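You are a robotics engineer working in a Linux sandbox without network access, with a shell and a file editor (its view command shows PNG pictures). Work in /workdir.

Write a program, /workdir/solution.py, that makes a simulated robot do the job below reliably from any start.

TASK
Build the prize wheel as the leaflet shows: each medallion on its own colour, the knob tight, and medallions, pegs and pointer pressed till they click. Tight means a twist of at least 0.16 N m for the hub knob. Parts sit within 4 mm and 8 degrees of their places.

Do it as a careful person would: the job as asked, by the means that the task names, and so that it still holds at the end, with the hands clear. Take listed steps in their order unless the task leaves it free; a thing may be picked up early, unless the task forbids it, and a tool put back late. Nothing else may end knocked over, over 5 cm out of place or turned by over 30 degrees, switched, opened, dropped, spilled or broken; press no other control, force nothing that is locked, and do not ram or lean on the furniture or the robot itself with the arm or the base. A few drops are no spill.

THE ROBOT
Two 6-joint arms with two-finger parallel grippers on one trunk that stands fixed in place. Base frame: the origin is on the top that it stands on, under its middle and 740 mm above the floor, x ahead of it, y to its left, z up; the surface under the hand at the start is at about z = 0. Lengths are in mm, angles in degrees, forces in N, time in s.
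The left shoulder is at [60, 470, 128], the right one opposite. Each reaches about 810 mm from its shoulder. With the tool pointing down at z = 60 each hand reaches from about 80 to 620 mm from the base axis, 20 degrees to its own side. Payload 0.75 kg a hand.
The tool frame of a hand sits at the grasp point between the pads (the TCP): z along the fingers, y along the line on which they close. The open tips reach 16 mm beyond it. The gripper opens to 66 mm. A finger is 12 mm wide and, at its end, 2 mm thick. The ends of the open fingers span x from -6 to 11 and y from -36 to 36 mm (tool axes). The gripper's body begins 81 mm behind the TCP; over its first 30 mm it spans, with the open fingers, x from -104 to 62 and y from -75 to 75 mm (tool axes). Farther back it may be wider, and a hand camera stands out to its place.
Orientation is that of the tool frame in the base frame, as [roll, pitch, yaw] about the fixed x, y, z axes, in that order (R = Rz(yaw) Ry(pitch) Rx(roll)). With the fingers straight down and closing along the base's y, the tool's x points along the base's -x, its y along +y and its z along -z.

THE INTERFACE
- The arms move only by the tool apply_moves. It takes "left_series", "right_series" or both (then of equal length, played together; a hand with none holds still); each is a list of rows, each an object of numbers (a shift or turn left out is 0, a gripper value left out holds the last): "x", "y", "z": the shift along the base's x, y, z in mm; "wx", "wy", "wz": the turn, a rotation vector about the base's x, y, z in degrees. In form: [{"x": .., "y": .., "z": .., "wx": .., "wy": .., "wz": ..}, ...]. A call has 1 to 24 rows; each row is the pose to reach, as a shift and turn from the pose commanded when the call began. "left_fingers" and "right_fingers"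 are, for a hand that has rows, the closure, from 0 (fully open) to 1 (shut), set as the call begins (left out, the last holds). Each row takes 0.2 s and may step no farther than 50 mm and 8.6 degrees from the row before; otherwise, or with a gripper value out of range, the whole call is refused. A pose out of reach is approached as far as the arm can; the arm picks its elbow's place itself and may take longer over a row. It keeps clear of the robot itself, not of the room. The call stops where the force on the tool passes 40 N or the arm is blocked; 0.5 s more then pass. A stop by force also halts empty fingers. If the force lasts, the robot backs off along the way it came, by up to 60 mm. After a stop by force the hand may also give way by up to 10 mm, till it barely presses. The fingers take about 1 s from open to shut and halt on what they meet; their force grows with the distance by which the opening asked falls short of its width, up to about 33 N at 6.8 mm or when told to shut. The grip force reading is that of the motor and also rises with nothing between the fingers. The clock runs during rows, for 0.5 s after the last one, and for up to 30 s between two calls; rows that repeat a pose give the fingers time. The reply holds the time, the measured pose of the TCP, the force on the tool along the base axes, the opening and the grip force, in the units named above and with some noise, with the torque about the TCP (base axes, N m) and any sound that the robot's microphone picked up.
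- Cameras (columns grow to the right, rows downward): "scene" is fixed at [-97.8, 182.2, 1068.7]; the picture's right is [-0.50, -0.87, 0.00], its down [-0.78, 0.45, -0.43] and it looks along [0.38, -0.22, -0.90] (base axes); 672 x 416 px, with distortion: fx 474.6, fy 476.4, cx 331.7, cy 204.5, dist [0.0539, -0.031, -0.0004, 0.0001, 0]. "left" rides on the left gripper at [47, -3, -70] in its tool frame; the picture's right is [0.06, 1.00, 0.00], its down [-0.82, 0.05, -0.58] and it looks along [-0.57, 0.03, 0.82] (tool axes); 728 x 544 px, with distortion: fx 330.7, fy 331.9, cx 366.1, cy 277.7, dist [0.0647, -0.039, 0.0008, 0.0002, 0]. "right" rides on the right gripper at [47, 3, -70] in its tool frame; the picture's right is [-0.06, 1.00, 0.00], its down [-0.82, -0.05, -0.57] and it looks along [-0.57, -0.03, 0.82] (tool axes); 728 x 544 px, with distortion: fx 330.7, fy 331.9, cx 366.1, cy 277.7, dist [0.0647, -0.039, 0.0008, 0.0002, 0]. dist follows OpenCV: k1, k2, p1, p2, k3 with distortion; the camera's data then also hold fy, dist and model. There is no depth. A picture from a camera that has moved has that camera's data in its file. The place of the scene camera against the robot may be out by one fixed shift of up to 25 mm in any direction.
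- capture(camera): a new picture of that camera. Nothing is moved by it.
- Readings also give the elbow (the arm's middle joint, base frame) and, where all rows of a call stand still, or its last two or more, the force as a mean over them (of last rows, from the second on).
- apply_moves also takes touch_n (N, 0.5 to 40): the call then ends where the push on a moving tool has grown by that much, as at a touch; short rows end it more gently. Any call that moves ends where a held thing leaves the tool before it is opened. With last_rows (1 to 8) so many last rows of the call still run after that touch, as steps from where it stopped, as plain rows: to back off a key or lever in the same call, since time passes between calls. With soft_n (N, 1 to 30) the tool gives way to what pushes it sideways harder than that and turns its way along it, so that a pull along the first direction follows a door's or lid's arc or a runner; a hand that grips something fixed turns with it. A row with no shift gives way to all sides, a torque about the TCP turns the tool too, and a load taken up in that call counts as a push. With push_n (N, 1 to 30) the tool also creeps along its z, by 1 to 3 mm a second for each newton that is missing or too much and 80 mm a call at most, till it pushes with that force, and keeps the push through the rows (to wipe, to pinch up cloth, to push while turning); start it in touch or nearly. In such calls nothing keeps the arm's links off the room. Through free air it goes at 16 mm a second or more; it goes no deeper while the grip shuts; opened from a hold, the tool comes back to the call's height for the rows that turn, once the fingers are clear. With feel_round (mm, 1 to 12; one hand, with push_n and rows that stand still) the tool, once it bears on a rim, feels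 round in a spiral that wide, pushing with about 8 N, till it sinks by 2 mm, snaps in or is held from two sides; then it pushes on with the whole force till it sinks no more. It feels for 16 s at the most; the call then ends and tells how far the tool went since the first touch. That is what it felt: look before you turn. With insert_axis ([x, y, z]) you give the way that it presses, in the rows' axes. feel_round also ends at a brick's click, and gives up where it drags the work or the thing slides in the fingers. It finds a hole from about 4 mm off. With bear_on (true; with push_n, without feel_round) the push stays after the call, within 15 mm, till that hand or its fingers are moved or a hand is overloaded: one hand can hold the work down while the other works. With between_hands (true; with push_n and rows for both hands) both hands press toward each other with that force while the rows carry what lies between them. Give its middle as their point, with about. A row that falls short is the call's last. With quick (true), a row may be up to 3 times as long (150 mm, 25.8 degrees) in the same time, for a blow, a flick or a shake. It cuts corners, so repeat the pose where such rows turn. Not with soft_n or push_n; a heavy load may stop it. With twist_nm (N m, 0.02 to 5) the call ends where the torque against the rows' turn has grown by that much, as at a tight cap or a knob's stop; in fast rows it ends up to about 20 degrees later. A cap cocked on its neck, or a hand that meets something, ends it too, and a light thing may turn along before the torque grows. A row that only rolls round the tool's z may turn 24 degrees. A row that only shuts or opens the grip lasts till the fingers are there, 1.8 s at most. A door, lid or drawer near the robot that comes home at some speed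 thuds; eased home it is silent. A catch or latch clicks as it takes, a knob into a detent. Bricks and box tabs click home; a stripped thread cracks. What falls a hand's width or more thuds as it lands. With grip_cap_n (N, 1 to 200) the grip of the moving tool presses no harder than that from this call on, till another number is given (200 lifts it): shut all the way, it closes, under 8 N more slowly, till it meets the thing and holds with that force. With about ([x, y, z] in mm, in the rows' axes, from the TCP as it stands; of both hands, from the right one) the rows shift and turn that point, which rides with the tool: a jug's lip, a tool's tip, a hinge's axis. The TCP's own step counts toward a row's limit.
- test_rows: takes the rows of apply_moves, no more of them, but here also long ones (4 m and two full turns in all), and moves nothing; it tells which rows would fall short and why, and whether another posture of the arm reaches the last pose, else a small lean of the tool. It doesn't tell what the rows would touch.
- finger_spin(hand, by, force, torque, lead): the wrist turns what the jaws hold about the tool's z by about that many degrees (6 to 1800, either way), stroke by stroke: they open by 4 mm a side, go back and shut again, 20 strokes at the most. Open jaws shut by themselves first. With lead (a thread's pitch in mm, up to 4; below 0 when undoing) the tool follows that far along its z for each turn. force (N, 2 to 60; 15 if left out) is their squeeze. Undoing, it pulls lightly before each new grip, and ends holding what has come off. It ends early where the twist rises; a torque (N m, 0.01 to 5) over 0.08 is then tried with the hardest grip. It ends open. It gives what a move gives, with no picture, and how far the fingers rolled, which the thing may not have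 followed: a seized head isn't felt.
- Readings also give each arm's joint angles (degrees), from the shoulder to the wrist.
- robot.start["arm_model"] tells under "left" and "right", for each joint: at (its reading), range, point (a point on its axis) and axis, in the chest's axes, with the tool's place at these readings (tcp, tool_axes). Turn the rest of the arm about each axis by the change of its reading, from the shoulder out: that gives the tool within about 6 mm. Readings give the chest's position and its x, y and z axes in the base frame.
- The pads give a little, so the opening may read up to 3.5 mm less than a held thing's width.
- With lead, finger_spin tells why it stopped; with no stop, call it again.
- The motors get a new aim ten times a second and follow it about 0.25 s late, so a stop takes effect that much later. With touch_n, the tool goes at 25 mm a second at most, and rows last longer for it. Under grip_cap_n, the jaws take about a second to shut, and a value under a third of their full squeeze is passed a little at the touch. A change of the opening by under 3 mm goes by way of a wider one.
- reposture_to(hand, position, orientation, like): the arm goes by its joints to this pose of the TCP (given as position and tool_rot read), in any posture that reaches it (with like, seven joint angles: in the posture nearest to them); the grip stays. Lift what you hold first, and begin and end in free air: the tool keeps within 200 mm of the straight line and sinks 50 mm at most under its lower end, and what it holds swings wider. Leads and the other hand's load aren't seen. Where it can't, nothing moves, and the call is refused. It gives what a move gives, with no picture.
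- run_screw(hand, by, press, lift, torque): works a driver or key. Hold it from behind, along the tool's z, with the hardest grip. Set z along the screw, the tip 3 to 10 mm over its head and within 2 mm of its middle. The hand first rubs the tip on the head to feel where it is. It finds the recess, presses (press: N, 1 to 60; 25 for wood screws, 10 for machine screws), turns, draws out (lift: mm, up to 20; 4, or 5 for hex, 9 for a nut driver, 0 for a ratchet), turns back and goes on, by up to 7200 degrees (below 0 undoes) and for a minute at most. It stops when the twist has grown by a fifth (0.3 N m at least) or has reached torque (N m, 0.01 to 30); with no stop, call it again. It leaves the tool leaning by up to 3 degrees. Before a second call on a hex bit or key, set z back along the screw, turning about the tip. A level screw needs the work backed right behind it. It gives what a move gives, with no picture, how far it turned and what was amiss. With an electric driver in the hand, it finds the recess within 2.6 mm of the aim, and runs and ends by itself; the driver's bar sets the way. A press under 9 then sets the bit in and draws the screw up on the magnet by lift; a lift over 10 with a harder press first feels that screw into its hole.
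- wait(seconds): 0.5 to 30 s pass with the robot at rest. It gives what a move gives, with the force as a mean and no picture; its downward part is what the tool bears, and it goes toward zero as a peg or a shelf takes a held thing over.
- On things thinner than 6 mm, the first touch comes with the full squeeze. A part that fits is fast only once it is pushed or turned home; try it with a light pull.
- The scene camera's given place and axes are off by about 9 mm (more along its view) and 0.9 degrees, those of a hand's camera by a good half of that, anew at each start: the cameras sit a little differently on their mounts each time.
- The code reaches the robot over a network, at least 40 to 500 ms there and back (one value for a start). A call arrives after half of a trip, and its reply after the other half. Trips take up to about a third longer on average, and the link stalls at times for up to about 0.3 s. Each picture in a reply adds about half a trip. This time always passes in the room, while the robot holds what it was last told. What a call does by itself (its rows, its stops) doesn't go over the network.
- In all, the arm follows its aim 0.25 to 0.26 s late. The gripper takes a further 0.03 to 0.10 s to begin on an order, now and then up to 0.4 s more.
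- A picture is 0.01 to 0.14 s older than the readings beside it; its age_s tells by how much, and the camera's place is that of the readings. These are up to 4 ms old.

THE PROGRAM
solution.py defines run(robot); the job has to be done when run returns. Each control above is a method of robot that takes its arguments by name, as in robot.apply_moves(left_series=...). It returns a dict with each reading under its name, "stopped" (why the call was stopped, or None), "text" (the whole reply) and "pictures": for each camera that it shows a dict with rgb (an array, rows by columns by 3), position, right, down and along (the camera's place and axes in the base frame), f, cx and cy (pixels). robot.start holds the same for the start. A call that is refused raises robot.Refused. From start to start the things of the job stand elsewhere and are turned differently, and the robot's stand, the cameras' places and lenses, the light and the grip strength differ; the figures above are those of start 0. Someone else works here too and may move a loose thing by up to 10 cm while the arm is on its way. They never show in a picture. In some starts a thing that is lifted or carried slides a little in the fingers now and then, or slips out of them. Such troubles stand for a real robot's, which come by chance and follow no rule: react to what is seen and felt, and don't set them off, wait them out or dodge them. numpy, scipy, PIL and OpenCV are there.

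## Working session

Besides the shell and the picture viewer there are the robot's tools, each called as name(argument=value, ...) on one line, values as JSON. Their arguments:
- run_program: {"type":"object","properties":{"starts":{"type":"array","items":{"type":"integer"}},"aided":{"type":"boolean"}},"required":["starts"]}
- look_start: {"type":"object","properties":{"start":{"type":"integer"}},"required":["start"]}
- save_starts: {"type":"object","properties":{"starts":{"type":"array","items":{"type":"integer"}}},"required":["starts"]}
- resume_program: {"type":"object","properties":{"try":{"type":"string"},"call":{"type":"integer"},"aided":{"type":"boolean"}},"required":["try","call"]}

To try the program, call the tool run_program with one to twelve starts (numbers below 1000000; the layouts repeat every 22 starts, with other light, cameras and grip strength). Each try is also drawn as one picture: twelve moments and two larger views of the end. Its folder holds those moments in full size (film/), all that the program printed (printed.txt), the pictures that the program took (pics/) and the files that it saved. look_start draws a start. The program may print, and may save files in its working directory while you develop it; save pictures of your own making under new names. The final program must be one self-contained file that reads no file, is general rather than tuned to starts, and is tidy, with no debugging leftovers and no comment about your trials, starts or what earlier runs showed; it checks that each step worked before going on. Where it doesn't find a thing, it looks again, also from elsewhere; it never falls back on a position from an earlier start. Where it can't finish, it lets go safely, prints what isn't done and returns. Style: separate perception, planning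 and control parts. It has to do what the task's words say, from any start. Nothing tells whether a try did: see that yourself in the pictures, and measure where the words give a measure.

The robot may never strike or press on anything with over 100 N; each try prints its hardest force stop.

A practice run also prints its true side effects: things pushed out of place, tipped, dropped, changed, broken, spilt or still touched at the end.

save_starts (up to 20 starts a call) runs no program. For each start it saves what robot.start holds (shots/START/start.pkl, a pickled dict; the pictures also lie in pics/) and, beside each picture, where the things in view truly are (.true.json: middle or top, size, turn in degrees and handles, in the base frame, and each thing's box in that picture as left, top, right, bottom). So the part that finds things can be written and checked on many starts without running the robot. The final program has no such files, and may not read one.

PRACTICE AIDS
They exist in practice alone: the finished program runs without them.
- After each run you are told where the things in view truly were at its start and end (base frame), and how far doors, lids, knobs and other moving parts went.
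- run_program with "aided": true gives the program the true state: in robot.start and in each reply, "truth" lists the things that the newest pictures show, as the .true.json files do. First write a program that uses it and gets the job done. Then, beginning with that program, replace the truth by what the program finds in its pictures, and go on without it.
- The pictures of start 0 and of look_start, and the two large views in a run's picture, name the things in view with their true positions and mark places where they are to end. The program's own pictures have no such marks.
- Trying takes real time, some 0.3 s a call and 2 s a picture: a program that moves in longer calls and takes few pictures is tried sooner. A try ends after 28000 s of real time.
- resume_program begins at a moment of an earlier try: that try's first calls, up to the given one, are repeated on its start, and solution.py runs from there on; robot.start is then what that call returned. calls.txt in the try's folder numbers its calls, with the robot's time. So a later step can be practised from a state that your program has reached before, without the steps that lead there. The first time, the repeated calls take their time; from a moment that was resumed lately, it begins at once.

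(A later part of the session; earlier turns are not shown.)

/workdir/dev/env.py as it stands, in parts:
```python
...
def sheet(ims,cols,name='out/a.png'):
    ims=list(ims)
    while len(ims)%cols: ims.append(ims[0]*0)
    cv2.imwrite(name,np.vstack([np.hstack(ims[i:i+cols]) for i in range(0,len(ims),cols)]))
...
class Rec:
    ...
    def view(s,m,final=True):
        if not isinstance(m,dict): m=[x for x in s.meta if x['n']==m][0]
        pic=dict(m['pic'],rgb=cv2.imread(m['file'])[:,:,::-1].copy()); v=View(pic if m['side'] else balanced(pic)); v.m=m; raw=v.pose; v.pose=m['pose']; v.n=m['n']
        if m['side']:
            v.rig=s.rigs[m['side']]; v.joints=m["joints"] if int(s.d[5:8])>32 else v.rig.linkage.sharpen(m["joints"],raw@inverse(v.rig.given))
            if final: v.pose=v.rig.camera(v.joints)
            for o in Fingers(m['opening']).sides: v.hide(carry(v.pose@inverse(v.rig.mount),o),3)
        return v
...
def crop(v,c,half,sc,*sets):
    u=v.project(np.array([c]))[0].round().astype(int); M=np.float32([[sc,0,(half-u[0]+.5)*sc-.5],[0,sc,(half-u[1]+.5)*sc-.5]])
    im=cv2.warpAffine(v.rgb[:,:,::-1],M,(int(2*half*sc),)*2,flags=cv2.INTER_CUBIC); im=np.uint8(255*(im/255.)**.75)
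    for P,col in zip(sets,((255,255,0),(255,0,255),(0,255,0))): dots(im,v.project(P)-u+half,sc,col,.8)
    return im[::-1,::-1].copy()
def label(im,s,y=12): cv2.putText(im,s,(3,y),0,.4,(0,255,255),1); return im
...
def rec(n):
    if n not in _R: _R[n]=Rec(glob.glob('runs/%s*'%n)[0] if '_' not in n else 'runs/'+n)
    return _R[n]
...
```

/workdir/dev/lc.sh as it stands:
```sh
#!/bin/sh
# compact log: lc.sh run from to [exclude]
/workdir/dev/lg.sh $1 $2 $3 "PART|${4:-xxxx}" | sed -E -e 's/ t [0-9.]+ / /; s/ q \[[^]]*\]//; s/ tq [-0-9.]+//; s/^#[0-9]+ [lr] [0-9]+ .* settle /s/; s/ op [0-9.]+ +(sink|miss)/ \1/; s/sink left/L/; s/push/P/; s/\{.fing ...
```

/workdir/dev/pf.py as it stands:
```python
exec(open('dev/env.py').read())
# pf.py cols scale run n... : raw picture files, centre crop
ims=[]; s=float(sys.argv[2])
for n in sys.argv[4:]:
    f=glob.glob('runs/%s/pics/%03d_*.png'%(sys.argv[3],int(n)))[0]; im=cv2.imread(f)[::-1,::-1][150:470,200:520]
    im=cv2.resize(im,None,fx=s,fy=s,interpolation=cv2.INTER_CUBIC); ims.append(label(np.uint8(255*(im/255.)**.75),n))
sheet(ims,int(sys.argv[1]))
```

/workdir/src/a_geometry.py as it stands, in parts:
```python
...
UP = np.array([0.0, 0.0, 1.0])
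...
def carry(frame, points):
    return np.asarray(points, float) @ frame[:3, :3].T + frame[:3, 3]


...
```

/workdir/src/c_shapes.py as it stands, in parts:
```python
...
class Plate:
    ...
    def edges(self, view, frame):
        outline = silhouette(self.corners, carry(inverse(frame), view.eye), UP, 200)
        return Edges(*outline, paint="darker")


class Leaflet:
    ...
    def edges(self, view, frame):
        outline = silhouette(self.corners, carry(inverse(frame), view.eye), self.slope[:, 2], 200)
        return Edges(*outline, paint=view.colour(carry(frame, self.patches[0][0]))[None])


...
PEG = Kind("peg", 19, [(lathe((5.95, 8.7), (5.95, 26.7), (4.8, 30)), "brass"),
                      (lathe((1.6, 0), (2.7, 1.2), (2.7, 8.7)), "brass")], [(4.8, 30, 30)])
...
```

View /workdir/out/a.png

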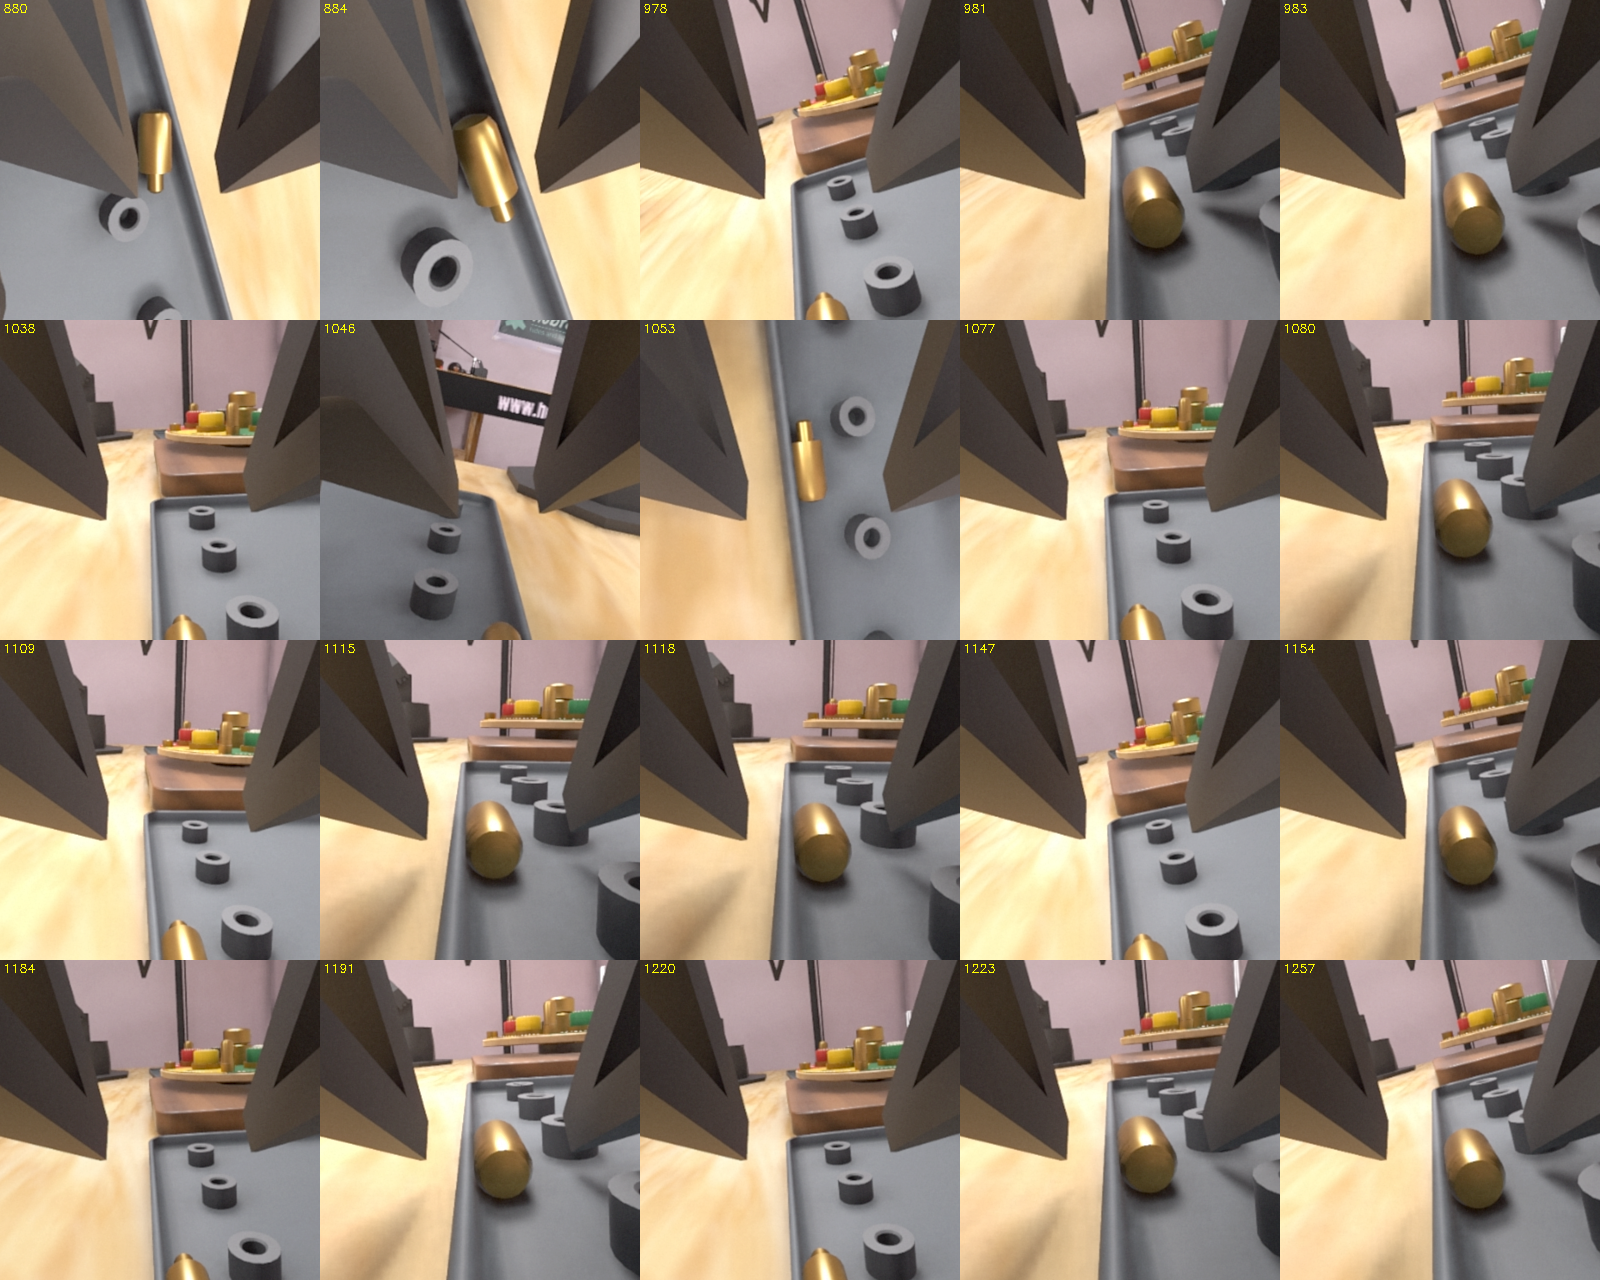

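```bash
cd /workdir; ls runs/058_start2205/pics | grep png | sort -n | tail -150 | head -36 | tr '\n' ' '; echo; ls runs | grep -E "start(5|27|49|225|665|511|533|555|577)$"; cat dev/hook.py; cat dev/x5.py; cat dev/build.sh; cat dev/ls.sh dev/lg.sh
```

```text
721_right.png 730_scene.png 733_right.png 736_right.png 744_right.png 752_scene.png 756_left.png 761_scene.png 765_left.png 768_left.png 777_left.png 787_scene.png 790_left.png 793_left.png 799_left.png 802_left.png 813_scene.png 817_right.png 821_right.png 838_scene.png 839_scene.png 842_right.png 845_right.png 848_right.png 851_right.png 854_right.png 857_right.png 860_right.png 863_right.png 866_right.png 869_right.png 872_right.png 875_right.png 877_scene.png 880_right.png 884_right.png 
004_start5
005_start5
008_start5
009_start5
010_start5
041_start27
042_start49
045_start49
046_start49
052_start5
054_start225
057_start665

# ---------------- DEV ----------------
import pickle, time, os, traceback, resource
np.set_printoptions(suppress=True,precision=2,linewidth=220)
VIEWS=[]; FITS=[]; T0=time.time(); LOGF=None
def log(*a):
    global LOGF
    LOGF=LOGF or open('log.txt','w'); print(*a,file=LOGF,flush=True)
def r1(x): return str(np.round(np.asarray(x,float),1).tolist()).replace(',','')
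STD=('clock','left_','right_','chest','left joints','right joints')
class Halt(BaseException): pass
class Spy:
    def __init__(s,robot): s.r=robot; s.start=robot.start; s.Refused=robot.Refused; s.n=0; s.truth=robot.start.get('truth'); s.t=0; s.all=list(s.truth or []); s.start0={k:v for k,v in robot.start.items() if k!='pictures'}; s.clock=0
    def __getattr__(s,k):
        def f(**a):
            if os.path.exists('/workdir/HALT'): raise Halt()
            t=time.time(); s.n+=1; r=getattr(s.r,k)(**a); s.t+=time.time()-t
            if r.get('truth'): s.truth=r['truth']
            if k=='capture': s.pic=r['pictures'][a['camera']]; log(f'#{s.n} capture',a['camera']); return r
            side=a.get('hand') or ('left' if 'left_series' in a else 'right'); s.clock=r.get('clock',s.clock)
            o={x[-7:]:(np.round(y,2).tolist() if not isinstance(y,str) else y) for x,y in a.items() if 'series' not in x}
            ex=[l for l in r['text'].split('\n') if l and not l.startswith(STD+('stops so',))]; ex=[l[:170] for l in ex]
            if side+'_position' in r: log(f'#{s.n}',side[0],len(a.get(side+'_series',[])),o or '','t',r['clock'],r1(r[side+'_position']),'f',r1(r[side+'_wrist_force']),'tq',r[side+'_torque'][2],'op',r[side+'_opening'],ex or '')
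            else: log(f'#{s.n}',k,r['text'])
            return r
        return f
def true_of(kind,frame):
    c=carry(frame,UP*kind.height/2+[20*(kind is POINTER),0,0]); L=[t for t in SPY.truth or [] if t['name'].endswith(kind.name)]
    if not L: return ''
    t=min(L,key=lambda t:length(t['centre']-c)); return 'ERR %s tilt %d/%d'%(r1(c-t['centre']),np.degrees(np.arccos(np.clip(frame[2,2],-1,1))),t['tilt'])
def keep(tag,kind,est): FITS.append((SPY.n,tag,kind.name,est.frame,est.share))
def trace(tag,*a):
    if tag=='sight': sh,g,f,d=a; log('   sight',type(sh).__name__,'doubt %.1f m %.0f sh %.2f'%(d,f.matched,f.share),r1(gap(f.frame,g)))
    elif tag=='fingers': log('   fingers %.2f'%a[1].share)
    elif tag=='follow': arm,q=a; log('      miss',r1(gap(arm.tool,arm.linkage.tool(q))[:3]),'q',q.round(0))
    elif tag=='play': pass
    elif tag=='look':
        arm,v=a; v.n=SPY.n; VIEWS.append(dict(n=SPY.n,pic={k:x for k,x in SPY.pic.items() if k!='rgb'},side=arm and arm.side,joints=v.joints,opening=arm and arm.opening,pose=v.pose,mount=arm and arm.rig.mount,truth=SPY.truth))
    elif tag=='guide': k,v,g,p=a; keep(tag,k,g); log('   guide',k.name,'%.2f'%g.share,r1(gap(g.frame,p.frame)[:3]))
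    elif tag=='examined': p,v,sc,e=a; keep(tag,p.shape,e); log('  EXAM %.2f %.2f'%(sc,e.share),r1(gap(e.frame,p.frame)),true_of(p.shape,e.frame))
    elif tag=='closer': p,e=a; keep(tag,p.shape,e); log('  CLOSER %.2f'%e.share,r1(gap(e.frame,p.frame)),true_of(p.shape,e.frame))
    elif tag=='confirm': p,e,g=a; keep(tag,p.shape,e); log('  CONFIRM %.2f'%e.share,r1(gap(e.frame,g.frame)),true_of(p.shape,e.frame))
    elif tag=='hold':
        h,v,s1,s2=a; k=h.part.shape; keep('seated',k,s1); keep('slipped',k,s2); I=inverse(h.arm.tool); FITS.append((SPY.n,'guess',k.name,h.arm.tool@h.guess,0))
        log('  HOLD %.2f'%s1.share,r1(gap(I@s1.frame,h.guess)[:5]),'%.2f'%s2.share,r1(gap(I@s2.frame,h.guess)[:5]),true_of(k,s1.frame))
    elif tag=='line_up': h,t,w=a; log('  LINE way',r1(w),'target',r1(t.frame[:3,3]),'sh %.2f'%t.share)
    elif tag=='leg':
        p,l,t=a; log('LEG #%d'%SPY.n,p.shape.name,r1(p.middle),'up %.1f cost %.1f'%(p.frame[2,2],l.cost),l.take.key,'op',l.take.opening,l.give.opening,'seat' if l.stop.seat else 'stage %.1f'%l.stop.frame[2,2],r1(l.stop.frame[:3,3]),'turn %.0f'%t)
    elif tag=='checkpoint':
        checkpoint(a[0],a[1][0].kind.name)
        if a[1][0].kind is BEARING:
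            for p in a[0].bench.candidates: log('  PART',p.shape.name,'%.2f'%p.score,r1(p.middle),'up %.1f'%p.frame[2,2],'' if p in a[0].bench.parts else 'spare')
        if UNTIL and UNTIL(a[0]): raise Halt()
    elif tag=='setback':
        log('SETBACK #%d'%SPY.n,a[0],'' if isinstance(a[0],(Setback,SPY.Refused)) else traceback.format_exc()); SB.append(SPY.n); print('   at',SPY.n)
        if len(SB)>=MAXSB: raise Halt()
    elif tag=='pointer':
        r=SPY.r.capture(camera='scene'); SPY.n+=1; VIEWS.append(dict(n=SPY.n,side=None,truth=r.get('truth'))); log('  POINTER',a[0],[t for t in r.get('truth') or [] if 'pointer' in t['name']])
    elif tag=='adopt': p,m=a; log('  ADOPT',p.shape.name,'%.2f'%m,r1(p.middle),r1(p.frame[:3,2]),true_of(p.shape,p.frame))
    elif tag=='sink': log('      sink left %.1f push %.1f'%a)
    elif tag=='settle': log('      settle',r1(a[0]))
    else: log('  ',tag,*a)
RESUME=None; UNTIL=None; SB=[]; MAXSB=12
class _P(pickle.Pickler):
    def persistent_id(s,o):
        if isinstance(o,Spy): return 'SPY'
        if o is SPY.Refused: return 'SPY.Refused'
        return s.names.get(id(o))
class _U(pickle.Unpickler):
    def persistent_load(s,n): return eval(n,globals())
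def checkpoint(job,name=''):
    G=globals(); me=Job.__module__
    with open(f'ck{SPY.n}.pkl','wb') as f:
        p=_P(f); p.names={id(v):k for k,v in G.items() if k not in('job','SPY') and ((isinstance(v,type) or callable(v)) and getattr(v,'__module__',0)==me or type(v).__module__==me)}
        for i,m in enumerate(MEDALLIONS): p.names[id(m)]=f'MEDALLIONS[{i}]'
        p.dump((job,SPY.all,SPY.start0))
    log('CHECKPOINT',SPY.n,name,'real %.0f cpu %.0f'%(time.time()-T0,time.process_time()))
def main(job):
    for task in (job.build, job.recover, lambda: job.persist(lambda setbacks: job.withdraw())):
        try: task()
        except (Setback, SPY.Refused) as setback: print("gave up:", setback)
    print(job.arrears())
def run(robot):
    global SPY,job
    SPY=Spy(robot); job=None
    try:
        if RESUME:
            job,SPY.all,SPY.start0=_U(open('/workdir/runs/%s/ck%d.pkl'%RESUME[:2],'rb')).load(); SPY.n=RESUME[-1]
            Job.orient=lambda self: None
            if not hasattr(job.bench,'fixtures'): job.bench.fixtures=job.bench.robot
            if not hasattr(job,'tight'): job.tight=True
            for a in job.arms:
                if not hasattr(a,'clicks'): a.clicks=(a.side=='left')*sum(s.filled and s.clicks for s in job.bench.seats)
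        else: job=Job(SPY)
        main(job); print('DONE')
    except Halt: print('HALTED')
    except Exception: log(traceback.format_exc()); print(traceback.format_exc()[-700:])
    finally:
        print('calls',SPY.n,'real %.0f robot %.0f cpu %.0f mem %d'%(time.time()-T0,SPY.t,time.process_time(),resource.getrusage(0).ru_maxrss/1000))
        checkpoint(job,'end')
        pickle.dump(dict(views=VIEWS,fits=FITS,start=SPY.start0,rigs={a.side:(a.rig.given,a.rig.values) for a in job.arms},marks={}),open('log.pkl','wb'))
MAXSB=12
#!/bin/sh
cd /workdir; cat src/*.py dev/hook.py "$@" > solution.py; python3 -c "import solution"
#!/bin/sh
# summary log: ls.sh run [from] [to]
f=$(ls -d /workdir/runs/$1* | head -1)/log.txt
awk -v a=${2:-0} -v b=${3:-99999} '/^#[0-9]/{n=substr($1,2)+0} n>=a&&n<=b' $f | grep -E "^LEG|^SETB|heard|out of reach|passed its limit" | sed -E "s/^(#[0-9]+) .*heard: ([^']*)'.*/ \1 \2/; s/^(#[0-9]+) .*out of reach.*/ \1 OOR/; s/^(#[0-9]+) .*limit at ([0-9]+).*/ \1 STOP\2/; s/ medallion//; s/\.[0-9]([] ])/\1/g; s/ turn 0//; s/'(l|r)[a-z]*',/\1/; s/^LEG //; s/ op [0-9]+ [0-9]+//; s/; the commanded.*//" | tr '\n' '~' | sed 's/~ #/ #/g' | tr '~' '\n' | cut -c1-200
#!/bin/sh
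# lg.sh run from to [grep -v patterns]
f=$(ls -d /workdir/runs/$1* | head -1)/log.txt
awk -v a=$2 -v b=$3 '/^#[0-9]/{n=substr($1,2)+0} n>=a&&n<=b' $f | grep -v -E "capture|${4:-xxxx}" | sed -e 's/  */ /g; s/\[ /[/g; s/\.0\]/]/g; s/\.0 / /g; s/\. / /g' | sed "s/\['stops so far[^']*'\]//" | tr '\n' '~' | sed 's/~ \(settle\|miss\|sink\)/ \1/g' | tr '~' '\n' | cut -c1-260
```

```bash
cd /workdir; cat src/e_parts.py; sed -n 1,135p src/c_shapes.py
```

```text
# =============================================================================================
# Perception, third part: finding the small parts.
# =============================================================================================

SURE = .7  # the score above which a part needs no second look


def resting(kind, middle, yaw, tilt):
    """The pose of a part that stands (tilt 0), lies (90) or is upside down (180) on a spot."""
    frame = level(middle, yaw) @ pose(axes=rot([tilt, 0, 0])) @ pose(-UP * kind.height / 2)
    return shifted(frame, UP * (middle[2] - carry(frame, kind.corners)[:, 2].min()))


def match(view, kind, frame, shifts):
    """How well a picture shows a part at a pose after each shift, from 0 to 1.

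    The part's colour has to fill its outline, and to end there in an edge on every side."""
    eye, middle = carry(inverse(frame), view.eye), carry(frame, UP * kind.height / 2)
    moves = (view.project(middle + shifts) - view.project(middle))[:, None]
    scores, sides = [], []
    for rows, (corners, colour) in zip(kind.outlines(eye, 2.5), kind.solids):
        if rows.shape[1]:
            pixels, normals, _ = view.across(carry(frame, rows[0]), *(rows[1:] @ frame[:3, :3].T))
            normals *= max(view.focal[0] / length(eye) / 1.4, 1)
            core = (pixels + view.project(carry(frame, corners.mean(0)))) / 2
            inner, outer = (tone(sample(view.rgb, pixels + d * normals + moves)) for d in (-2, 1))
            inside, outside = (sample(view.likeness[colour], places + moves) / np.float32(255)
                               for places in (core, pixels + 3 * normals))
            scores.append([np.minimum(length(inner - outer) / .18, 1) * (1 - .6 * outside), inside])
            sides.append(np.maximum(unit(normals) @ spokes(8)[:, :2].T, 0) ** 4 + 1e-3)
    (edge, inside), sides = np.dstack(scores), np.vstack(sides)
    return np.prod(edge @ sides / sides.sum(0), 1) ** (1 / 8) * np.minimum(.25 + inside.mean(1), 1)


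def locate(views, kind, frame, reach):
    """The best score over several pictures, and the pose for it, within `reach` on the level."""
    steps = np.arange(-reach, reach + .1, 1.25)
    shifts, scores = grid(steps, steps), []
    for view in views:
        score = match(view, kind, frame, shifts).reshape(len(steps), -1)
        scores.append((.2 * score + .8 * maximum_filter(score, 3)).ravel())
    scores = np.sum(scores, 0) / (len(views) + .2)
    return scores.max(), shifted(frame, shifts[scores.argmax()])


def visible(view, points, space):
    """Which points a picture shows from near enough, with nothing large in the way."""
    sights = view.eye - points
    seen = view.shows(view.project(points)) & (length(sights) < 400) & (unit(sights)[:, 2] > .45)
    for way in (6, 16, 32, 60, 100):
        seen[seen] = space.distance((points + unit(sights) * way)[seen]) > 0
    return seen


def identify(views, kind, spot):
    """The best score and pose for a part near a spot on the floor, however it rests there."""
    found = []
    for tilt in (0, 90, 180):
        reach = 15 if kind is KNOB else 12.5 if tilt == 90 else 7.5
        found += [locate(views, kind, resting(kind, spot, yaw, tilt), reach)
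                  for yaw in range(0, 360, 15 if tilt == 90 or kind is POINTER else 360)]
        best = max(found, key=lambda option: option[0] * (1 + .04 * option[1][2, 2]))
        if not .15 < best[0] < .75 or kind in (POINTER, BEARING):
            break
    return best


def peaks(cells, strength, least, apart):
    chosen = (strength == maximum_filter(strength, apart)) & (strength > least)
    return cells[chosen][np.argsort(-strength[chosen])]


def blobs(views, kind, cells, seen):
    """The cells of a 4 mm map above which a patch of a part's colour stands out, best first."""
    points, strength = cells.reshape(-1, 3), 0
    for rise in (min(kind.radius, .6 * kind.height), .7 * kind.height):
        total = np.zeros(len(points))
        for view, shown in zip(views, seen):
            pixels = view.project(points[shown] + UP * rise)
            total[shown] += sample(view.likeness[kind.colour], pixels)
        layer = (total / (np.sum(seen, 0) + .3) / 255).reshape(cells.shape[:2])
        for size in (.8, 1.6, 3.2):
            strength = np.maximum(strength, gaussian_filter(layer, size) - gaussian_filter(layer, 4 * size))
    return peaks(cells, strength, .2, 5)


def changes(before, after, cells):
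    """The cells of a 4 mm map at which two pictures of the scene camera differ, best first."""
    old, new = (tone(cv2.GaussianBlur(view.rgb, (0, 0), .8)) for view in (before, after))
    change = (new - old) * (before.clear & after.clear)[..., None]
    layer = sample(length(change - cv2.GaussianBlur(change, (0, 0), 12)), after.project(cells + 8 * UP))
    return peaks(cells, gaussian_filter(layer, 1.8) - gaussian_filter(layer, 6), .06, 11)


def right_way_up(view, kind, frame):
    """Tells the ends of a stubby part apart: a medallion has a painted cap on a brass foot, and
    the knob is bored from below. Positive if a picture agrees with the pose, negative if not."""
    def painted(points):
        pixels = view.project(carry(frame, points))
        paint, brass = (sample(view.likeness[colour], pixels).mean() for colour in (kind.colour, "brass"))
        return (paint - brass) / 255

    eye, out, total = carry(inverse(frame), view.eye), spokes(24), 0
    for z, side in ((0, -1), (kind.height, 1)):
        facing = unit(eye - UP * z)[2] * side > .25
        if kind is KNOB and facing:
            bore = Edges(out * 4.3 + UP * z, np.cross(UP, out), out)
            total -= side * evidence(view, frame, bore, 2)[2].max(1).mean()
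        if kind in MEDALLIONS:
            flank = out[out[:, :2] @ unit(eye[:2]) > .6] * kind.radius + UP * (z - 3.5 * side)
            total += side * (painted(flank) + 2 * facing * painted(out * 7 + UP * z)) / 3
    return total


def scrutinise(views, kind, spots):
    """Ways in which a part may rest, however tilted, about spots that several pictures show from
    near. For each, its merit (chiefly the share of its edges that are seen) and its pose."""
    tilts = range(-135 if kind is POINTER else 0, 91 if kind in (BEARING, SPACER) else 181, 45)
    centred = pose([-.4 * kind.corners[:, 0].max() * (kind is POINTER), 0, 0])
    guesses = [locate(views, kind, resting(kind, spot, yaw, tilt) @ centred, 20)
               for spot in spots for tilt in tilts
               for yaw in range(0, 360, 30 if tilt % 180 or kind is POINTER else 360)]
    for _, frame in sorted(guesses, key=lambda guess: -guess[0])[:38 * len(spots)]:
        middle = pose(carry(frame, UP * kind.height / 2))
        for doubt in np.outer([1, .5], [2.5, 2.5, 3, 15, 15, 15]):
            estimate, shares = Estimate(frame, np.eye(6) / 100).loosened(middle, doubt), []
            for view in views:
                estimate = estimate.loosened(frame, 1, 1, 1, .3, .3, .3).refined(view, kind, 1)
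                frame = estimate.frame
                shares.append((estimate.share, right_way_up(view, kind, frame)))
        share, upright = np.mean(shares, 0)
        yield share + .3 * upright + .03 * frame[2, 2] * (kind is PEG), frame


def settled(kind, frame, floor):
    """A measured pose, made level and set on the floor if it is nearly so."""
    axis = frame[:3, 2]
    square = unit(axis * (UP if abs(axis[2]) > .7 else 1 - UP))
    if axis @ square > .99:
        frame = turned(frame, swing(axis, square), carry(frame, UP * kind.height / 2))
    air = carry(frame, kind.corners)[:, 2].min() - floor
    return shifted(frame, -UP * air) if abs(air) < 5 else frame


@dataclass(eq=False)
class Thing:
    """Something on the table, with the score of its detection."""
    shape: object
    frame: np.ndarray
    score: float = 1.0

    @property
    def middle(self):
        return carry(self.frame, UP * self.shape.height / 2)


def detect(views, kinds, cells, space):
    """Whatever looks like one of the parts on a map of the floor."""
    def sightings(kind):
        for spot in blobs(views, kind, cells, seen)[:50]:
            around = spot + lathe((kind.radius, 6), (kind.radius, kind.height))[::4]
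            shown = {view: visible(view, around, space).mean() for view in views}
            useful = sorted((view for view in views if shown[view] > .7),
                            key=lambda view: length(view.eye - spot) / shown[view] ** 2)
            if useful:
                yield spot, *identify(useful[:5], kind, spot)

    seen = [visible(view, cells.reshape(-1, 3) + 9 * UP, space) for view in views]
    for kind in kinds:
        for spot, score, frame in itertools.islice(sightings(kind), 30 if kind is PEG else 14):
            least = .33 if spot[2] < 10 else .5  # the wheel's own fittings resemble parts
            if score > least and space.distance(carry(frame, kind.corners) + 4 * UP).min() > -6:
                toppled = frame[2, 2] < .9 and kind is not PEG  # which only a close look makes sure
                yield Thing(kind, frame, score * (SURE if toppled else 1))


def distinct(things, taken):
    """The things, best first, without those that overlap a better one or a place that is taken."""
    def apart(one, other):
        axes = [carry(thing.frame, np.outer([.15, .5, .85], UP * thing.shape.height)) for thing in (one, other)]
        return length((axes[0] - axes[1][:, None])[..., :2]).min() / (one.shape.radius + other.shape.radius)

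    kept = []
    for thing in sorted(things, key=lambda thing: -thing.score):
        if (all(apart(thing, other) > .9 for other in kept) and
                all(length(thing.middle - other.middle) > 18 for other in taken)):
            kept.append(thing)
    return kept


# =============================================================================================
# Shapes: what the kit's pieces and the robot's fingers look like.
# =============================================================================================

# For each colour its tone (see `tone`) less that of the table's wood, and how far it scatters.
TONES = {"wood": [(0, 0, -.02), (.07, .09, .11)], "grey": [(-.2, .37, -.21), (.07, .07, .1)],
         "brown": [(.11, .15, -.22), (.08, .08, .1)], "brass": [(.08, -.36, -.26), (.16, .22, .22)],
         "red": [(.9, .23, -.25), (.2, .12, .17)], "yellow": [(-.09, -.55, -.02), (.09, .27, .12)],
         "green": [(-.77, -.11, -.25), (.2, .12, .17)], "blue": [(-.54, .9, -.2), (.15, .15, .17)],
         "white": [(-.18, .31, .12), (.09, .08, .12)], "black": [(-.08, .25, -.52), (.09, .13, .15)]}
SHEEN = [(.14, .01, -.55), (.1, .11, .09)]  # of glossy black that mirrors the table
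SECTORS = ["red", "yellow", "green", "blue", "white", "black"]

WIDE_OPEN = 66.0
PAD, TIP = 3.3, 16.0  # tool x of the middle of the fingers, tool z of their ends
GRIP = np.array([PAD, 0, TIP - 5])  # the point of the tool at which parts are pinched
REST = np.array([0.0, -37, 119, 0, 98, 0])  # a folded posture with the hand high

AXLE_AT, POST_AT = pose([-20, 0, 22]), pose([102, 0, 22])  # on the base


def slab(half_x, half_y, corner, *heights):
    """Corner points of a plate with rounded corners."""
    arcs = spokes(32) @ rot([0, 0, 1e-3])
    ring = arcs * corner + np.sign(arcs) * [half_x - corner, half_y - corner, 0]
    return np.vstack([ring * [1, side, 1] + UP * z for z in heights for side in (1, -1)])


def silhouette(corners, eye, toward, count):
    """Points along the outline of a convex solid, with directions along it and out of it."""
    local = (corners - eye) @ rot(swing(UP, toward))
    flat = (local[:, :2] / local[:, 2:]).astype(np.float32)
    ring = corners[cv2.convexHull(flat, returnPoints=False)[:, 0]]
    sides = np.roll(ring, -1, 0) - ring
    ends = np.cumsum(length(sides))
    places = (np.arange(count) + 0.5) * ends[-1] / count
    index = np.searchsorted(ends, places)
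    along = unit(sides)[index]
    points = (ring + sides)[index] + along * (places - ends[index])[:, None]
    out = unit(np.cross(along, points - eye))
    return points, along, out * np.sign(np.sum(out * (points - corners.mean(0)), 1))[:, None]


@dataclass
class Block:
    """An obstacle: a box with rounded corners that stands on its frame."""
    frame: np.ndarray
    half_x: float
    half_y: float
    height: float
    corner: float = 0.0


def drum(at, radius, height):
    return Block(pose(at), radius, radius, height, radius)


@dataclass
class Edges:
    """Points on a shape's edges. Inside lies `paint`: colours, "darker", or None for any change."""
    points: np.ndarray
    along: np.ndarray
    out: np.ndarray
    width: np.ndarray = 3.0
    paint: np.ndarray = None


class Plate:
    """The base or a tray: darker than the table, and uncovered within `bare` of its edge."""

    def __init__(self, half_x, half_y, corner, floor, rim, colour, fittings=(), bare=60):
        self.size, self.floor = np.array([half_x, half_y, rim]), floor
        self.corners = slab(half_x, half_y, corner, 1, rim)
        square = spokes(32) / np.abs(spokes(32)).max(1, keepdims=True)
        self.patches = [(square * (self.size + margin) + UP * rim * share, name)
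                        for margin, share, name in [(-bare, 1, colour), (-bare / 2, 1, colour),
                                                    (-8, 1, colour), (10, .5, "wood"),
                                                    (22, .5, "wood")]]
        self.blocks = [Block(np.eye(4), half_x, half_y, floor, corner), *fittings]
        for side in (1, -1) if rim > floor else ():
            self.blocks += [Block(pose([side * (half_x - 2), 0, 0]), 3, half_y, rim + 1, 3),
                            Block(pose([0, side * (half_y - 2), 0]), half_x, 3, rim + 1, 3)]

    def edges(self, view, frame):
        outline = silhouette(self.corners, carry(inverse(frame), view.eye), UP, 200)
        return Edges(*outline, paint="darker")


class Leaflet:
    """The leaflet on its stand. Its frame lies at the middle of its foot; it leans back along x."""

    HALF_WIDTH, HEIGHT, LEAN = 210, 300, 30

    def __init__(self):
        self.slope = rot([0, self.LEAN - 90, 0])
        self.corners = grid((0, self.HEIGHT), (-self.HALF_WIDTH, self.HALF_WIDTH)) @ self.slope.T
        middle = pose(axes=self.slope) @ pose([self.HEIGHT / 2, 0, -150])
        self.blocks = [Block(middle, self.HEIGHT / 2, self.HALF_WIDTH, 150)]
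        across = np.linspace(-1, 1, 15) * (self.HALF_WIDTH - 9)
        margins = np.vstack([grid([9, 20], across), grid(range(30, 300, 30), across[[0, -1]])])
        around = np.vstack([grid([-10, -25], across), grid([5], across[[0, -1]] * 1.15)])
        self.patches = [(margins @ self.slope.T, "white"), (around, "wood")]

    def edges(self, view, frame):
        outline = silhouette(self.corners, carry(inverse(frame), view.eye), self.slope[:, 2], 200)
        return Edges(*outline, paint=view.colour(carry(frame, self.patches[0][0]))[None])


class Fingers:
    """The outline of both fingers as the hand's camera sees it, in the tool frame."""

    OUTLINE = np.array([[18.4, 150, -34], [18.4, 24.3, -34], [14.7, 15.7, -15], [8.67, 1.53, 16],
                        [8.67, 0, 16], [-1.27, -.05, 16], [-19.96, 5.14, -35.2], [-36.5, 9.8, -80],
                        [-36.5, 200, -80]])

    def __init__(self, opening):
        self.sides = [(self.OUTLINE + [0, opening / 2, 0]) * [1, side, 1] for side in (1, -1)]

    def edges(self, view, frame):
        rows = []
        for corners, side in zip(self.sides, (1, -1)):
            for first, count, out in ((2, 20, side), (4, 12, -side), (5, 20, -side)):
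                run = corners[first + 1] - corners[first]
                rows += [(corners[first] + share * run, unit(run), (0, out, 0))
                         for share in np.linspace(.08, .92, count)]
        return Edges(*np.array(rows).transpose(1, 0, 2))


class Kind:
    """A sort of small part: convex solids, each with its colour, that stand on the origin.

    It is held by its first solid, at the height `pinch`. Creases are circles that show on it:
    radius, height, and slope of the normal there."""
```

```bash
cd /workdir; for r in 052_start5 054_start225 057_start665; do echo == $r; grep -E "^LEG.*peg|^SETB|EXAM|CLOSER|CHECKPOINT.*peg" runs/$r/log.txt | awk '/peg/{p=1} p' | grep -A7 -E "LEG.*peg \[2[012][0-9.]* -2[01]" | cut -c1-170 | head -30; done; python dev/pf.py 4 1.25 058_start2205 817 821 842 845 848 851 880 884
```

```text
== 052_start5
== 054_start225
LEG #818 peg [218.1 -208.6 10.0] up 0.0 cost 7.5 ('right', 50, 0) op 19 34 stage 1.0 [110.0 -15.0 0.0] turn 0
  EXAM 0.76 0.80 [-1.1 4.4 -0.5 0.6 0.0 0.1] ERR [2.0 5.8 -0.7] tilt 90/90
  CLOSER 0.74 [0.4 0.2 -0.0 0.7 1.0 -0.1] ERR [2.3 6.1 -0.8] tilt 90/90
LEG #846 peg [110.0 -15.0 15.0] up 1.0 cost 0.2 ('left', 20, 0) op 34 34 seat [257.7 177.4 43.0] turn 0
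  EXAM 0.82 0.76 [3.7 4.3 -1.1 -0.3 0.1 1.8] ERR [0.8 3.4 -1.1] tilt 0/0
  CLOSER 0.77 [-0.3 -0.5 -0.8 0.0 -0.1 0.8] ERR [0.5 2.9 -1.9] tilt 0/0
  EXAM 0.72 0.72 [-0.0 0.2 -0.1 0.1 0.4 -0.3] ERR [1.7 2.6 -0.1] tilt 0/0
  CLOSER 0.77 [0.1 0.5 -0.2 0.0 0.0 1.7] ERR [1.8 3.1 -0.2] tilt 0/0
== 057_start665
LEG #815 peg [218.8 -206.9 10.0] up 0.0 cost 7.5 ('right', 50, 0) op 19 34 stage 1.0 [110.0 -15.0 0.0] turn 0
  EXAM 0.80 0.80 [-0.7 3.9 -0.2 0.8 -0.4 -0.1] ERR [2.2 7.0 -0.5] tilt 90/90
  CLOSER 0.73 [0.3 0.6 0.4 -0.3 0.0 -0.1] ERR [3.4 6.6 -0.1] tilt 90/90
LEG #842 peg [110.0 -15.0 15.0] up 1.0 cost 0.2 ('left', 20, 0) op 34 34 seat [389.8 123.3 43.0] turn 0
  EXAM 0.82 0.75 [2.7 4.3 -0.9 -0.4 0.3 -1.7] ERR [0.8 3.4 -0.9] tilt 0/0
  CLOSER 0.77 [-0.5 -0.5 -1.3 0.1 -0.1 3.3] ERR [0.3 2.9 -2.2] tilt 0/0
  EXAM 0.70 0.71 [0.4 0.2 -0.4 0.1 0.3 1.9] ERR [2.9 2.0 -0.4] tilt 0/0
  CLOSER 0.76 [0.2 0.4 -0.1 0.1 0.0 0.9] ERR [3.1 2.4 -0.6] tilt 0/0
```

View /workdir/out/a.png

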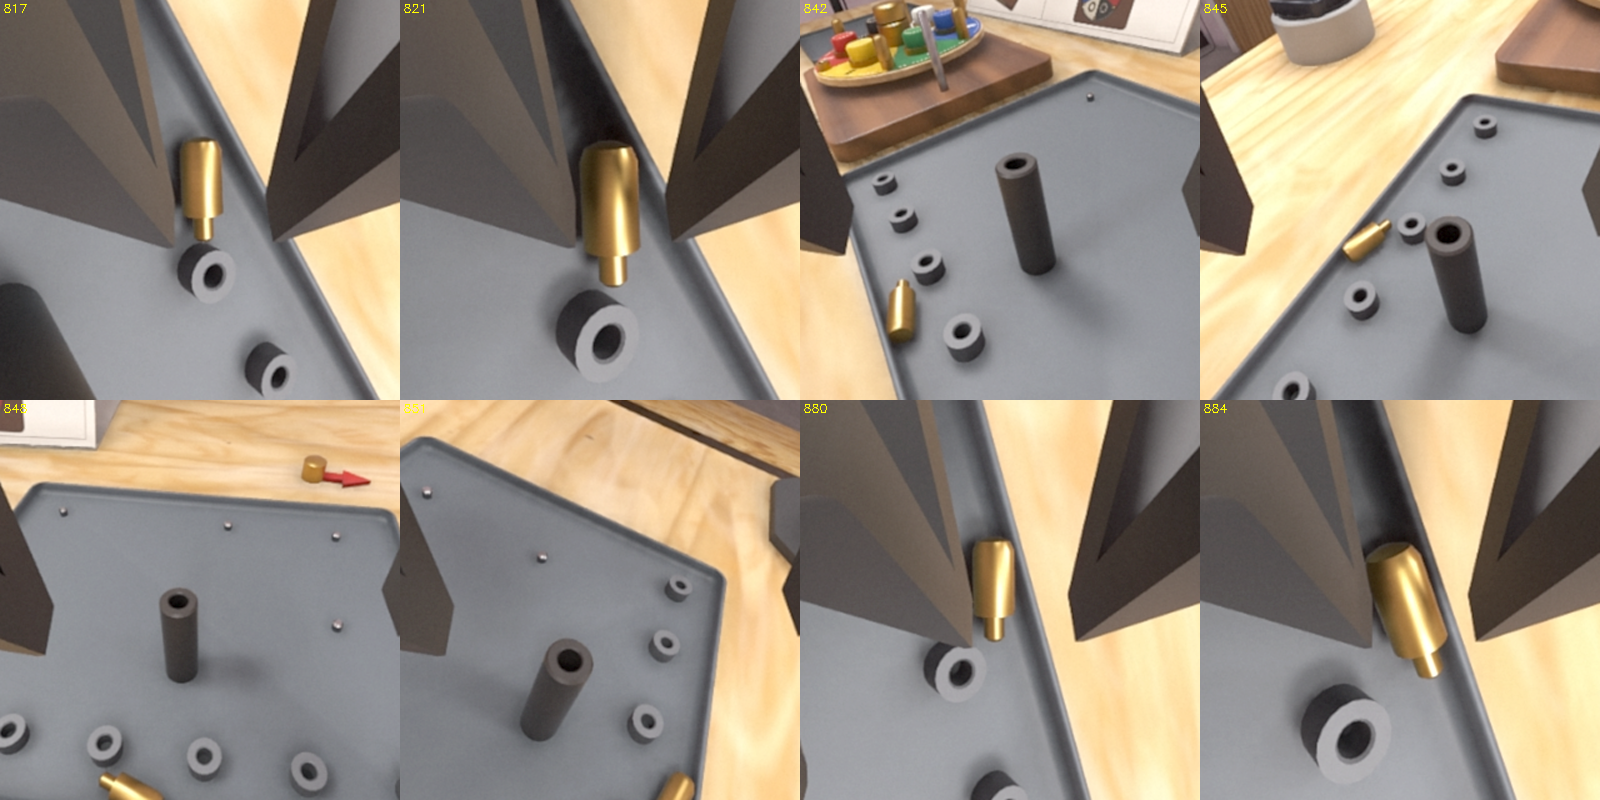

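```bash
cd /workdir; for f in runs/05[2-7]_*/log.txt; do grep -E "^LEG|^SETB|EXAM|CLOSER" $f | grep -B2 "lies otherwise" | grep -v "^--" | sed "s|^|$(echo $f | cut -c6-17) |" | grep -v SETB | cut -c1-150; done; sed -n 135,175p src/c_shapes.py; grep -n -A8 "def hand_axes" src/*.py; cat dev/ck.py; cat dev/ed.py
```

```text
053_start131 LEG #809 peg [455.0 -300.0 6.0] up 0.0 cost 4.5 ('right', -40, 0) op 34 34 stage 1.0 [455.0 -300.0 0.0] turn 0
053_start131   EXAM 0.67 0.49 [8.4 2.0 -0.8 3.5 -0.6 -1.4] ERR [5.7 3.1 -0.1] tilt 87/90
054_start225 LEG #669 peg [110.0 15.0 6.0] up 0.0 cost 5.4 ('left', -40, 0) op 19 34 stage 1.0 [125.0 45.0 0.0] turn 0
054_start225   EXAM 0.59 0.58 [-2.2 9.0 -2.7 3.6 -1.2 -5.6] ERR [1.3 0.9 -1.8] tilt 86/90
054_start225 LEG #760 peg [125.0 45.0 6.0] up 0.0 cost 4.4 ('right', -40, 0) op 34 34 stage 1.0 [125.0 45.0 0.0] turn 0
054_start225   EXAM 0.59 0.77 [-11.3 -2.8 2.1 0.5 0.5 -0.2] ERR [-4.4 5.1 1.9] tilt 90/90
055_start234 LEG #311 pointer [361.2 -55.1 89.5] up 1.0 cost 0.2 ('right', 10, 270) op 42 42 seat [361.2 -55.1 80.0] turn 0
055_start234   EXAM 0.72 0.82 [0.5 -0.7 0.1 0.0 -0.2 14.4] 
057_start665 LEG #697 peg [401.6 -43.4 6.0] up 0.0 cost 5.5 ('right', 80, 0) op 34 34 stage 0.0 [95.0 -15.0 5.9] turn 0
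057_start665   EXAM 0.79 0.74 [-1.8 -34.7 -0.9 -1.2 -3.1 176.0] ERR [0.8 1.9 -0.4] tilt 87/90
057_start665 LEG #704 peg [400.8 -48.1 5.6] up 0.0 cost 8.6 ('right', 110, 0) op 34 19 stage 0.0 [455.0 -285.0 5.9] turn 0
057_start665   EXAM 0.80 0.66 [3.3 35.0 -2.8 -1.8 13.4 177.7] ERR [1.5 7.2 -0.9] tilt 79/90
057_start665 LEG #711 peg [401.5 -42.8 5.1] up 0.2 cost 8.8 ('right', -30, 0) op 19 34 seat [359.6 47.2 43.0] turn 0
057_start665   EXAM 0.62 0.58 [2.1 9.3 -1.5 -6.8 -1.7 -2.8] ERR [2.8 17.0 -0.8] tilt 72/90
    radius, height, and slope of the normal there."""

    def __init__(self, name, pinch, solids, creases=()):
        self.name, self.pinch, self.solids, self.creases = name, pinch, solids, creases
        self.corners = np.vstack([corners for corners, _ in solids])
        (self.radius, _, self.height), self.colour = solids[0][0].max(0), solids[0][1]
        self.blocks = []
        for corners, _ in solids:
            half = np.ptp(corners, axis=0) / 2
            self.blocks.append(Block(pose(corners.min(0) + half * [1, 1, 0]), *half[:2],
                                     2 * half[2], half[:2].min()))

    def outlines(self, eye, spacing):
        """For each solid, the edge points that lie on the outline of the whole."""
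        cones = [silhouette(corners, eye, unit(corners.mean(0) - eye),
                            int(2 * length(np.ptp(corners, axis=0)) / spacing) + 6)
                 for corners, _ in self.solids]
        for cone in cones:
            rows = np.array(cone)
            for other in cones:
                if other is not cone:
                    rows = rows[:, np.max((rows[0] - eye) @ other[2].T, 1) > .05]
            yield rows

    def edges(self, view, frame):
        eye = carry(inverse(frame), view.eye)
        rows = list(self.outlines(eye, 1))
        for radius, z, slope in self.creases:
            out = spokes(int(6 * radius))
            points, (aside, upward, _) = out * radius + UP * z, polar(1, slope)
            shown = np.sum(unit(eye - points) * (out * aside + UP * upward), 1) > .25
            rows.append(np.array([points, np.cross(UP, out), out])[:, shown])
        return Edges(*np.hstack(rows))


class Wheel(Kind):
    """The wheel with its painted face, rings and sockets. Its x axis runs through the red sector.

    `fitted` gives the top and the radius of each part on it, which hides what lies behind."""

    RADIUS, FACE, PAINTED = 92.0, 8.8, 90.0
src/b_kinematics.py:21:def hand_axes(yaw, lean=0.0):
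src/b_kinematics.py-22-    """Tool axes with the fingers down, facing `yaw`, their tips leaning ahead by `lean`."""
src/b_kinematics.py-23-    return rot([0, 0, yaw]) @ rot([0, 180 - lean, 0])
src/b_kinematics.py-24-
src/b_kinematics.py-25-
src/b_kinematics.py-26-class Linkage:
src/b_kinematics.py-27-    """Kinematics of one arm. Joint angles are signed alike for both arms."""
src/b_kinematics.py-28-
src/b_kinematics.py-29-    MOVING = [0, 1, 3, 4, 5, 6]
import re
class _U(pickle.Unpickler):
    def persistent_load(s,n): return None if n.startswith('SPY') else eval(n,globals())
def load(d,n):
    N=sorted(int(re.findall(r'ck(\d+)',f)[0]) for f in glob.glob('runs/%s/ck*.pkl'%d)); n=[x for x in N if x>=n][0]
    return _U(open('runs/%s/ck%d.pkl'%(d,n),'rb')).load()[0],n
class Refused(Exception): pass
import glob
def sub(old,new,count=1):
    hits=[(f,open(f).read()) for f in sorted(glob.glob('/workdir/src/*.py'))+['/workdir/dev/hook.py']]
    hits=[(f,s) for f,s in hits if old in s]
    n=sum(s.count(old) for f,s in hits)
    assert n==count, (n,old[:80])
    for f,s in hits: open(f,'w').write(s.replace(old,new))
def block(first,until,new):
    """replace from `first` up to (not including) `until`"""
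    hits=[(f,open(f).read()) for f in sorted(glob.glob('/workdir/src/*.py'))+['/workdir/dev/hook.py']]
    hits=[(f,s) for f,s in hits if first in s]; assert len(hits)==1 and hits[0][1].count(first)==1,(len(hits),first)
    f,s=hits[0]; a=s.index(first); b=s.index(until,a+len(first)) if until else len(s)
    open(f,'w').write(s[:a]+new+s[b:])
```

```bash
cd /workdir; dev/lc.sh 057_start665 696 760 "HOLD|guide" | cut -c1-200 | head -50; cat > dev/t1.py <<'E'
exec(open('dev/env.py').read())
R=rec('057_start665'); ims=[]
for n,tag,k,f,sh in R.D['fits']:
    if tag=='examined' and 696<n<790:
        v=R.view(n); ims.append(label(crop(v,carry(f,UP*15),70,2.8,carry(f,PEG.edges(v,f).points)),'%d %.2f'%(n,sh)))
sheet(ims,4)
E
python dev/t1.py
```

```text
#696 r 4 F0.48} [280.5 31.7 72.5] f [-0.1 1.9 -1.5] op 34.6 
#697 r 4 go
CHECKPOINT 697 peg real 2244 cpu 136
LEG #697 peg [401.6 -43.4 6] up 0 cost 5.5 ('right', 80, 0) op 34 34 stage 0 [95 -15 5.9] turn 0
#698 r 23 go
#700 r 19 go s[-0.7 0.2 0]
 EXAM 0.79 0.74 [-1.8 -34.7 -0.9 -1.2 -3.1 176] ERR [0.8 1.9 -0.4] tilt 87/90
SETBACK #702 the peg lies otherwise than it seemed to 
#703 r 1 [400.8 -56.9 65.2] f [6 6.3 0.6] op 34.6 
#704 r 4 go
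LEG #704 peg [400.8 -48.1 5.6] up 0 cost 8.6 ('right', 110, 0) op 34 19 stage 0 [455 -285 5.9] turn 0
#705 r 19 go
#707 r 18 go s[-0.9 -0.8 -0.7]
 EXAM 0.80 0.66 [3.3 35 -2.8 -1.8 13.4 177.7] ERR [1.5 7.2 -0.9] tilt 79/90
SETBACK #709 the peg lies otherwise than it seemed to 
#710 r 1 [399.4 -51.1 66.1] f [-1.4 -2.4 -1] op 34.6 
#711 r 4 go
LEG #711 peg [401.5 -42.8 5.1] up 0.2 cost 8.8 ('right', -30, 0) op 19 34 seat [359.6 47.2 43] turn 0
#712 r 18 go
#714 r 24 F0.71} [407.2 -131.3 139] f [-6.3 -4.9 1.3] op 19.4 
#715 r 6 go s[1.1 0 -1.5]
 EXAM 0.62 0.58 [2.1 9.3 -1.5 -6.8 -1.7 -2.8] ERR [2.8 17 -0.8] tilt 72/90
SETBACK #717 the peg lies otherwise than it seemed to 
#718 r 1 [388.3 -55.6 62.4] f [1.6 2.1 -1.2] op 19.4 
#719 r 5 go
#720 r 24 [247.2 -493.6 236.1] f [4.4 -0.5 3.9] op 19.4 
#721 r 2 go sight Plate doubt 3.5 m 152 sh 0.74 [-1.1 0.5 -0.3 0 0 -0.1] sight Plate doubt 75.3 m 152 sh 0.74 [-1 0.5 -0.8 -0 0 -0.1] sight Plate doubt 3.5 m 174 sh 0.85 [-0.3 1.5 -0.2 0 -0 -0.1] sigh
 inspect [403 -33 0.] 4
#724 r 18 go s[-1 -0.1 0.7]
#727 r 7 go s[0.6 -1.8 3.2]
#730 r 13 go s[0.3 1.5 -0.1]
#733 r 4 go s[-2.7 -0.6 -2.5]
 ADOPT peg 0.69 [401.8 -47.6 8.4] [0.1 1 -0.2] ERR [1.8 2.4 2.4] tilt 102/90
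LEG #735 peg [401.8 -47.6 8.4] up -0.2 cost 10.3 ('right', 110, 0) op 19 19 stage 0 [462.5 -313 5.9] turn 0
#736 r 18 go
#738 r 20 go s[-0.2 3.6 0.1]
 EXAM 0.80 0.74 [-0.1 -1.4 -0.5 0.6 0.6 2.1] ERR [1.2 1.1 2] tilt 102/90
#741 r 5 go s[3.1 -2 1.6] s[0.6 -1.4 0.9] s[0.2 -0.7 1.1]
 CLOSER 0.66 [0.5 0 -0.6 0.8 -0.8 -0] ERR [1.7 1.2 1.6] tilt 101/90 L 5.5 P -3.6
#746 r 4 [404.1 -48.8 23.5] f [-4 -3.6 2.9] L -1 P -0.3
#747 r 1 F1.0} [404.3 -48.9 22.8] f [-8.2 -8.6 1.9] op 10.6 
#748 r 2 [404.3 -48.9 22.8] f [-8.3 -8.6 1.6] op 10.6 
#749 r 4 go
#750 r 8 go s[-0.1 -0.2 -2.8]
#753 r 4 go s[-1.2 -0.2 -1.2] L 8.3 P -4.4
#755 r 4 [446.2 -303.6 23.1] f [-0.9 0.5 3.2] L 2.1 P 0.4
#756 r 4 [445.3 -303.5 20.6] f [-4.8 -0.4 1.8] L -0.5 P -0.3
#757 r 1 [445.2 -303.9 20.5] f [-1 -0.1 -1.1] op 10.6 
#758 r 4 F0.71} [446 -304.2 20.4] f [-0.8 -1 -1.8] op 19.4 
#759 r 4 go
```

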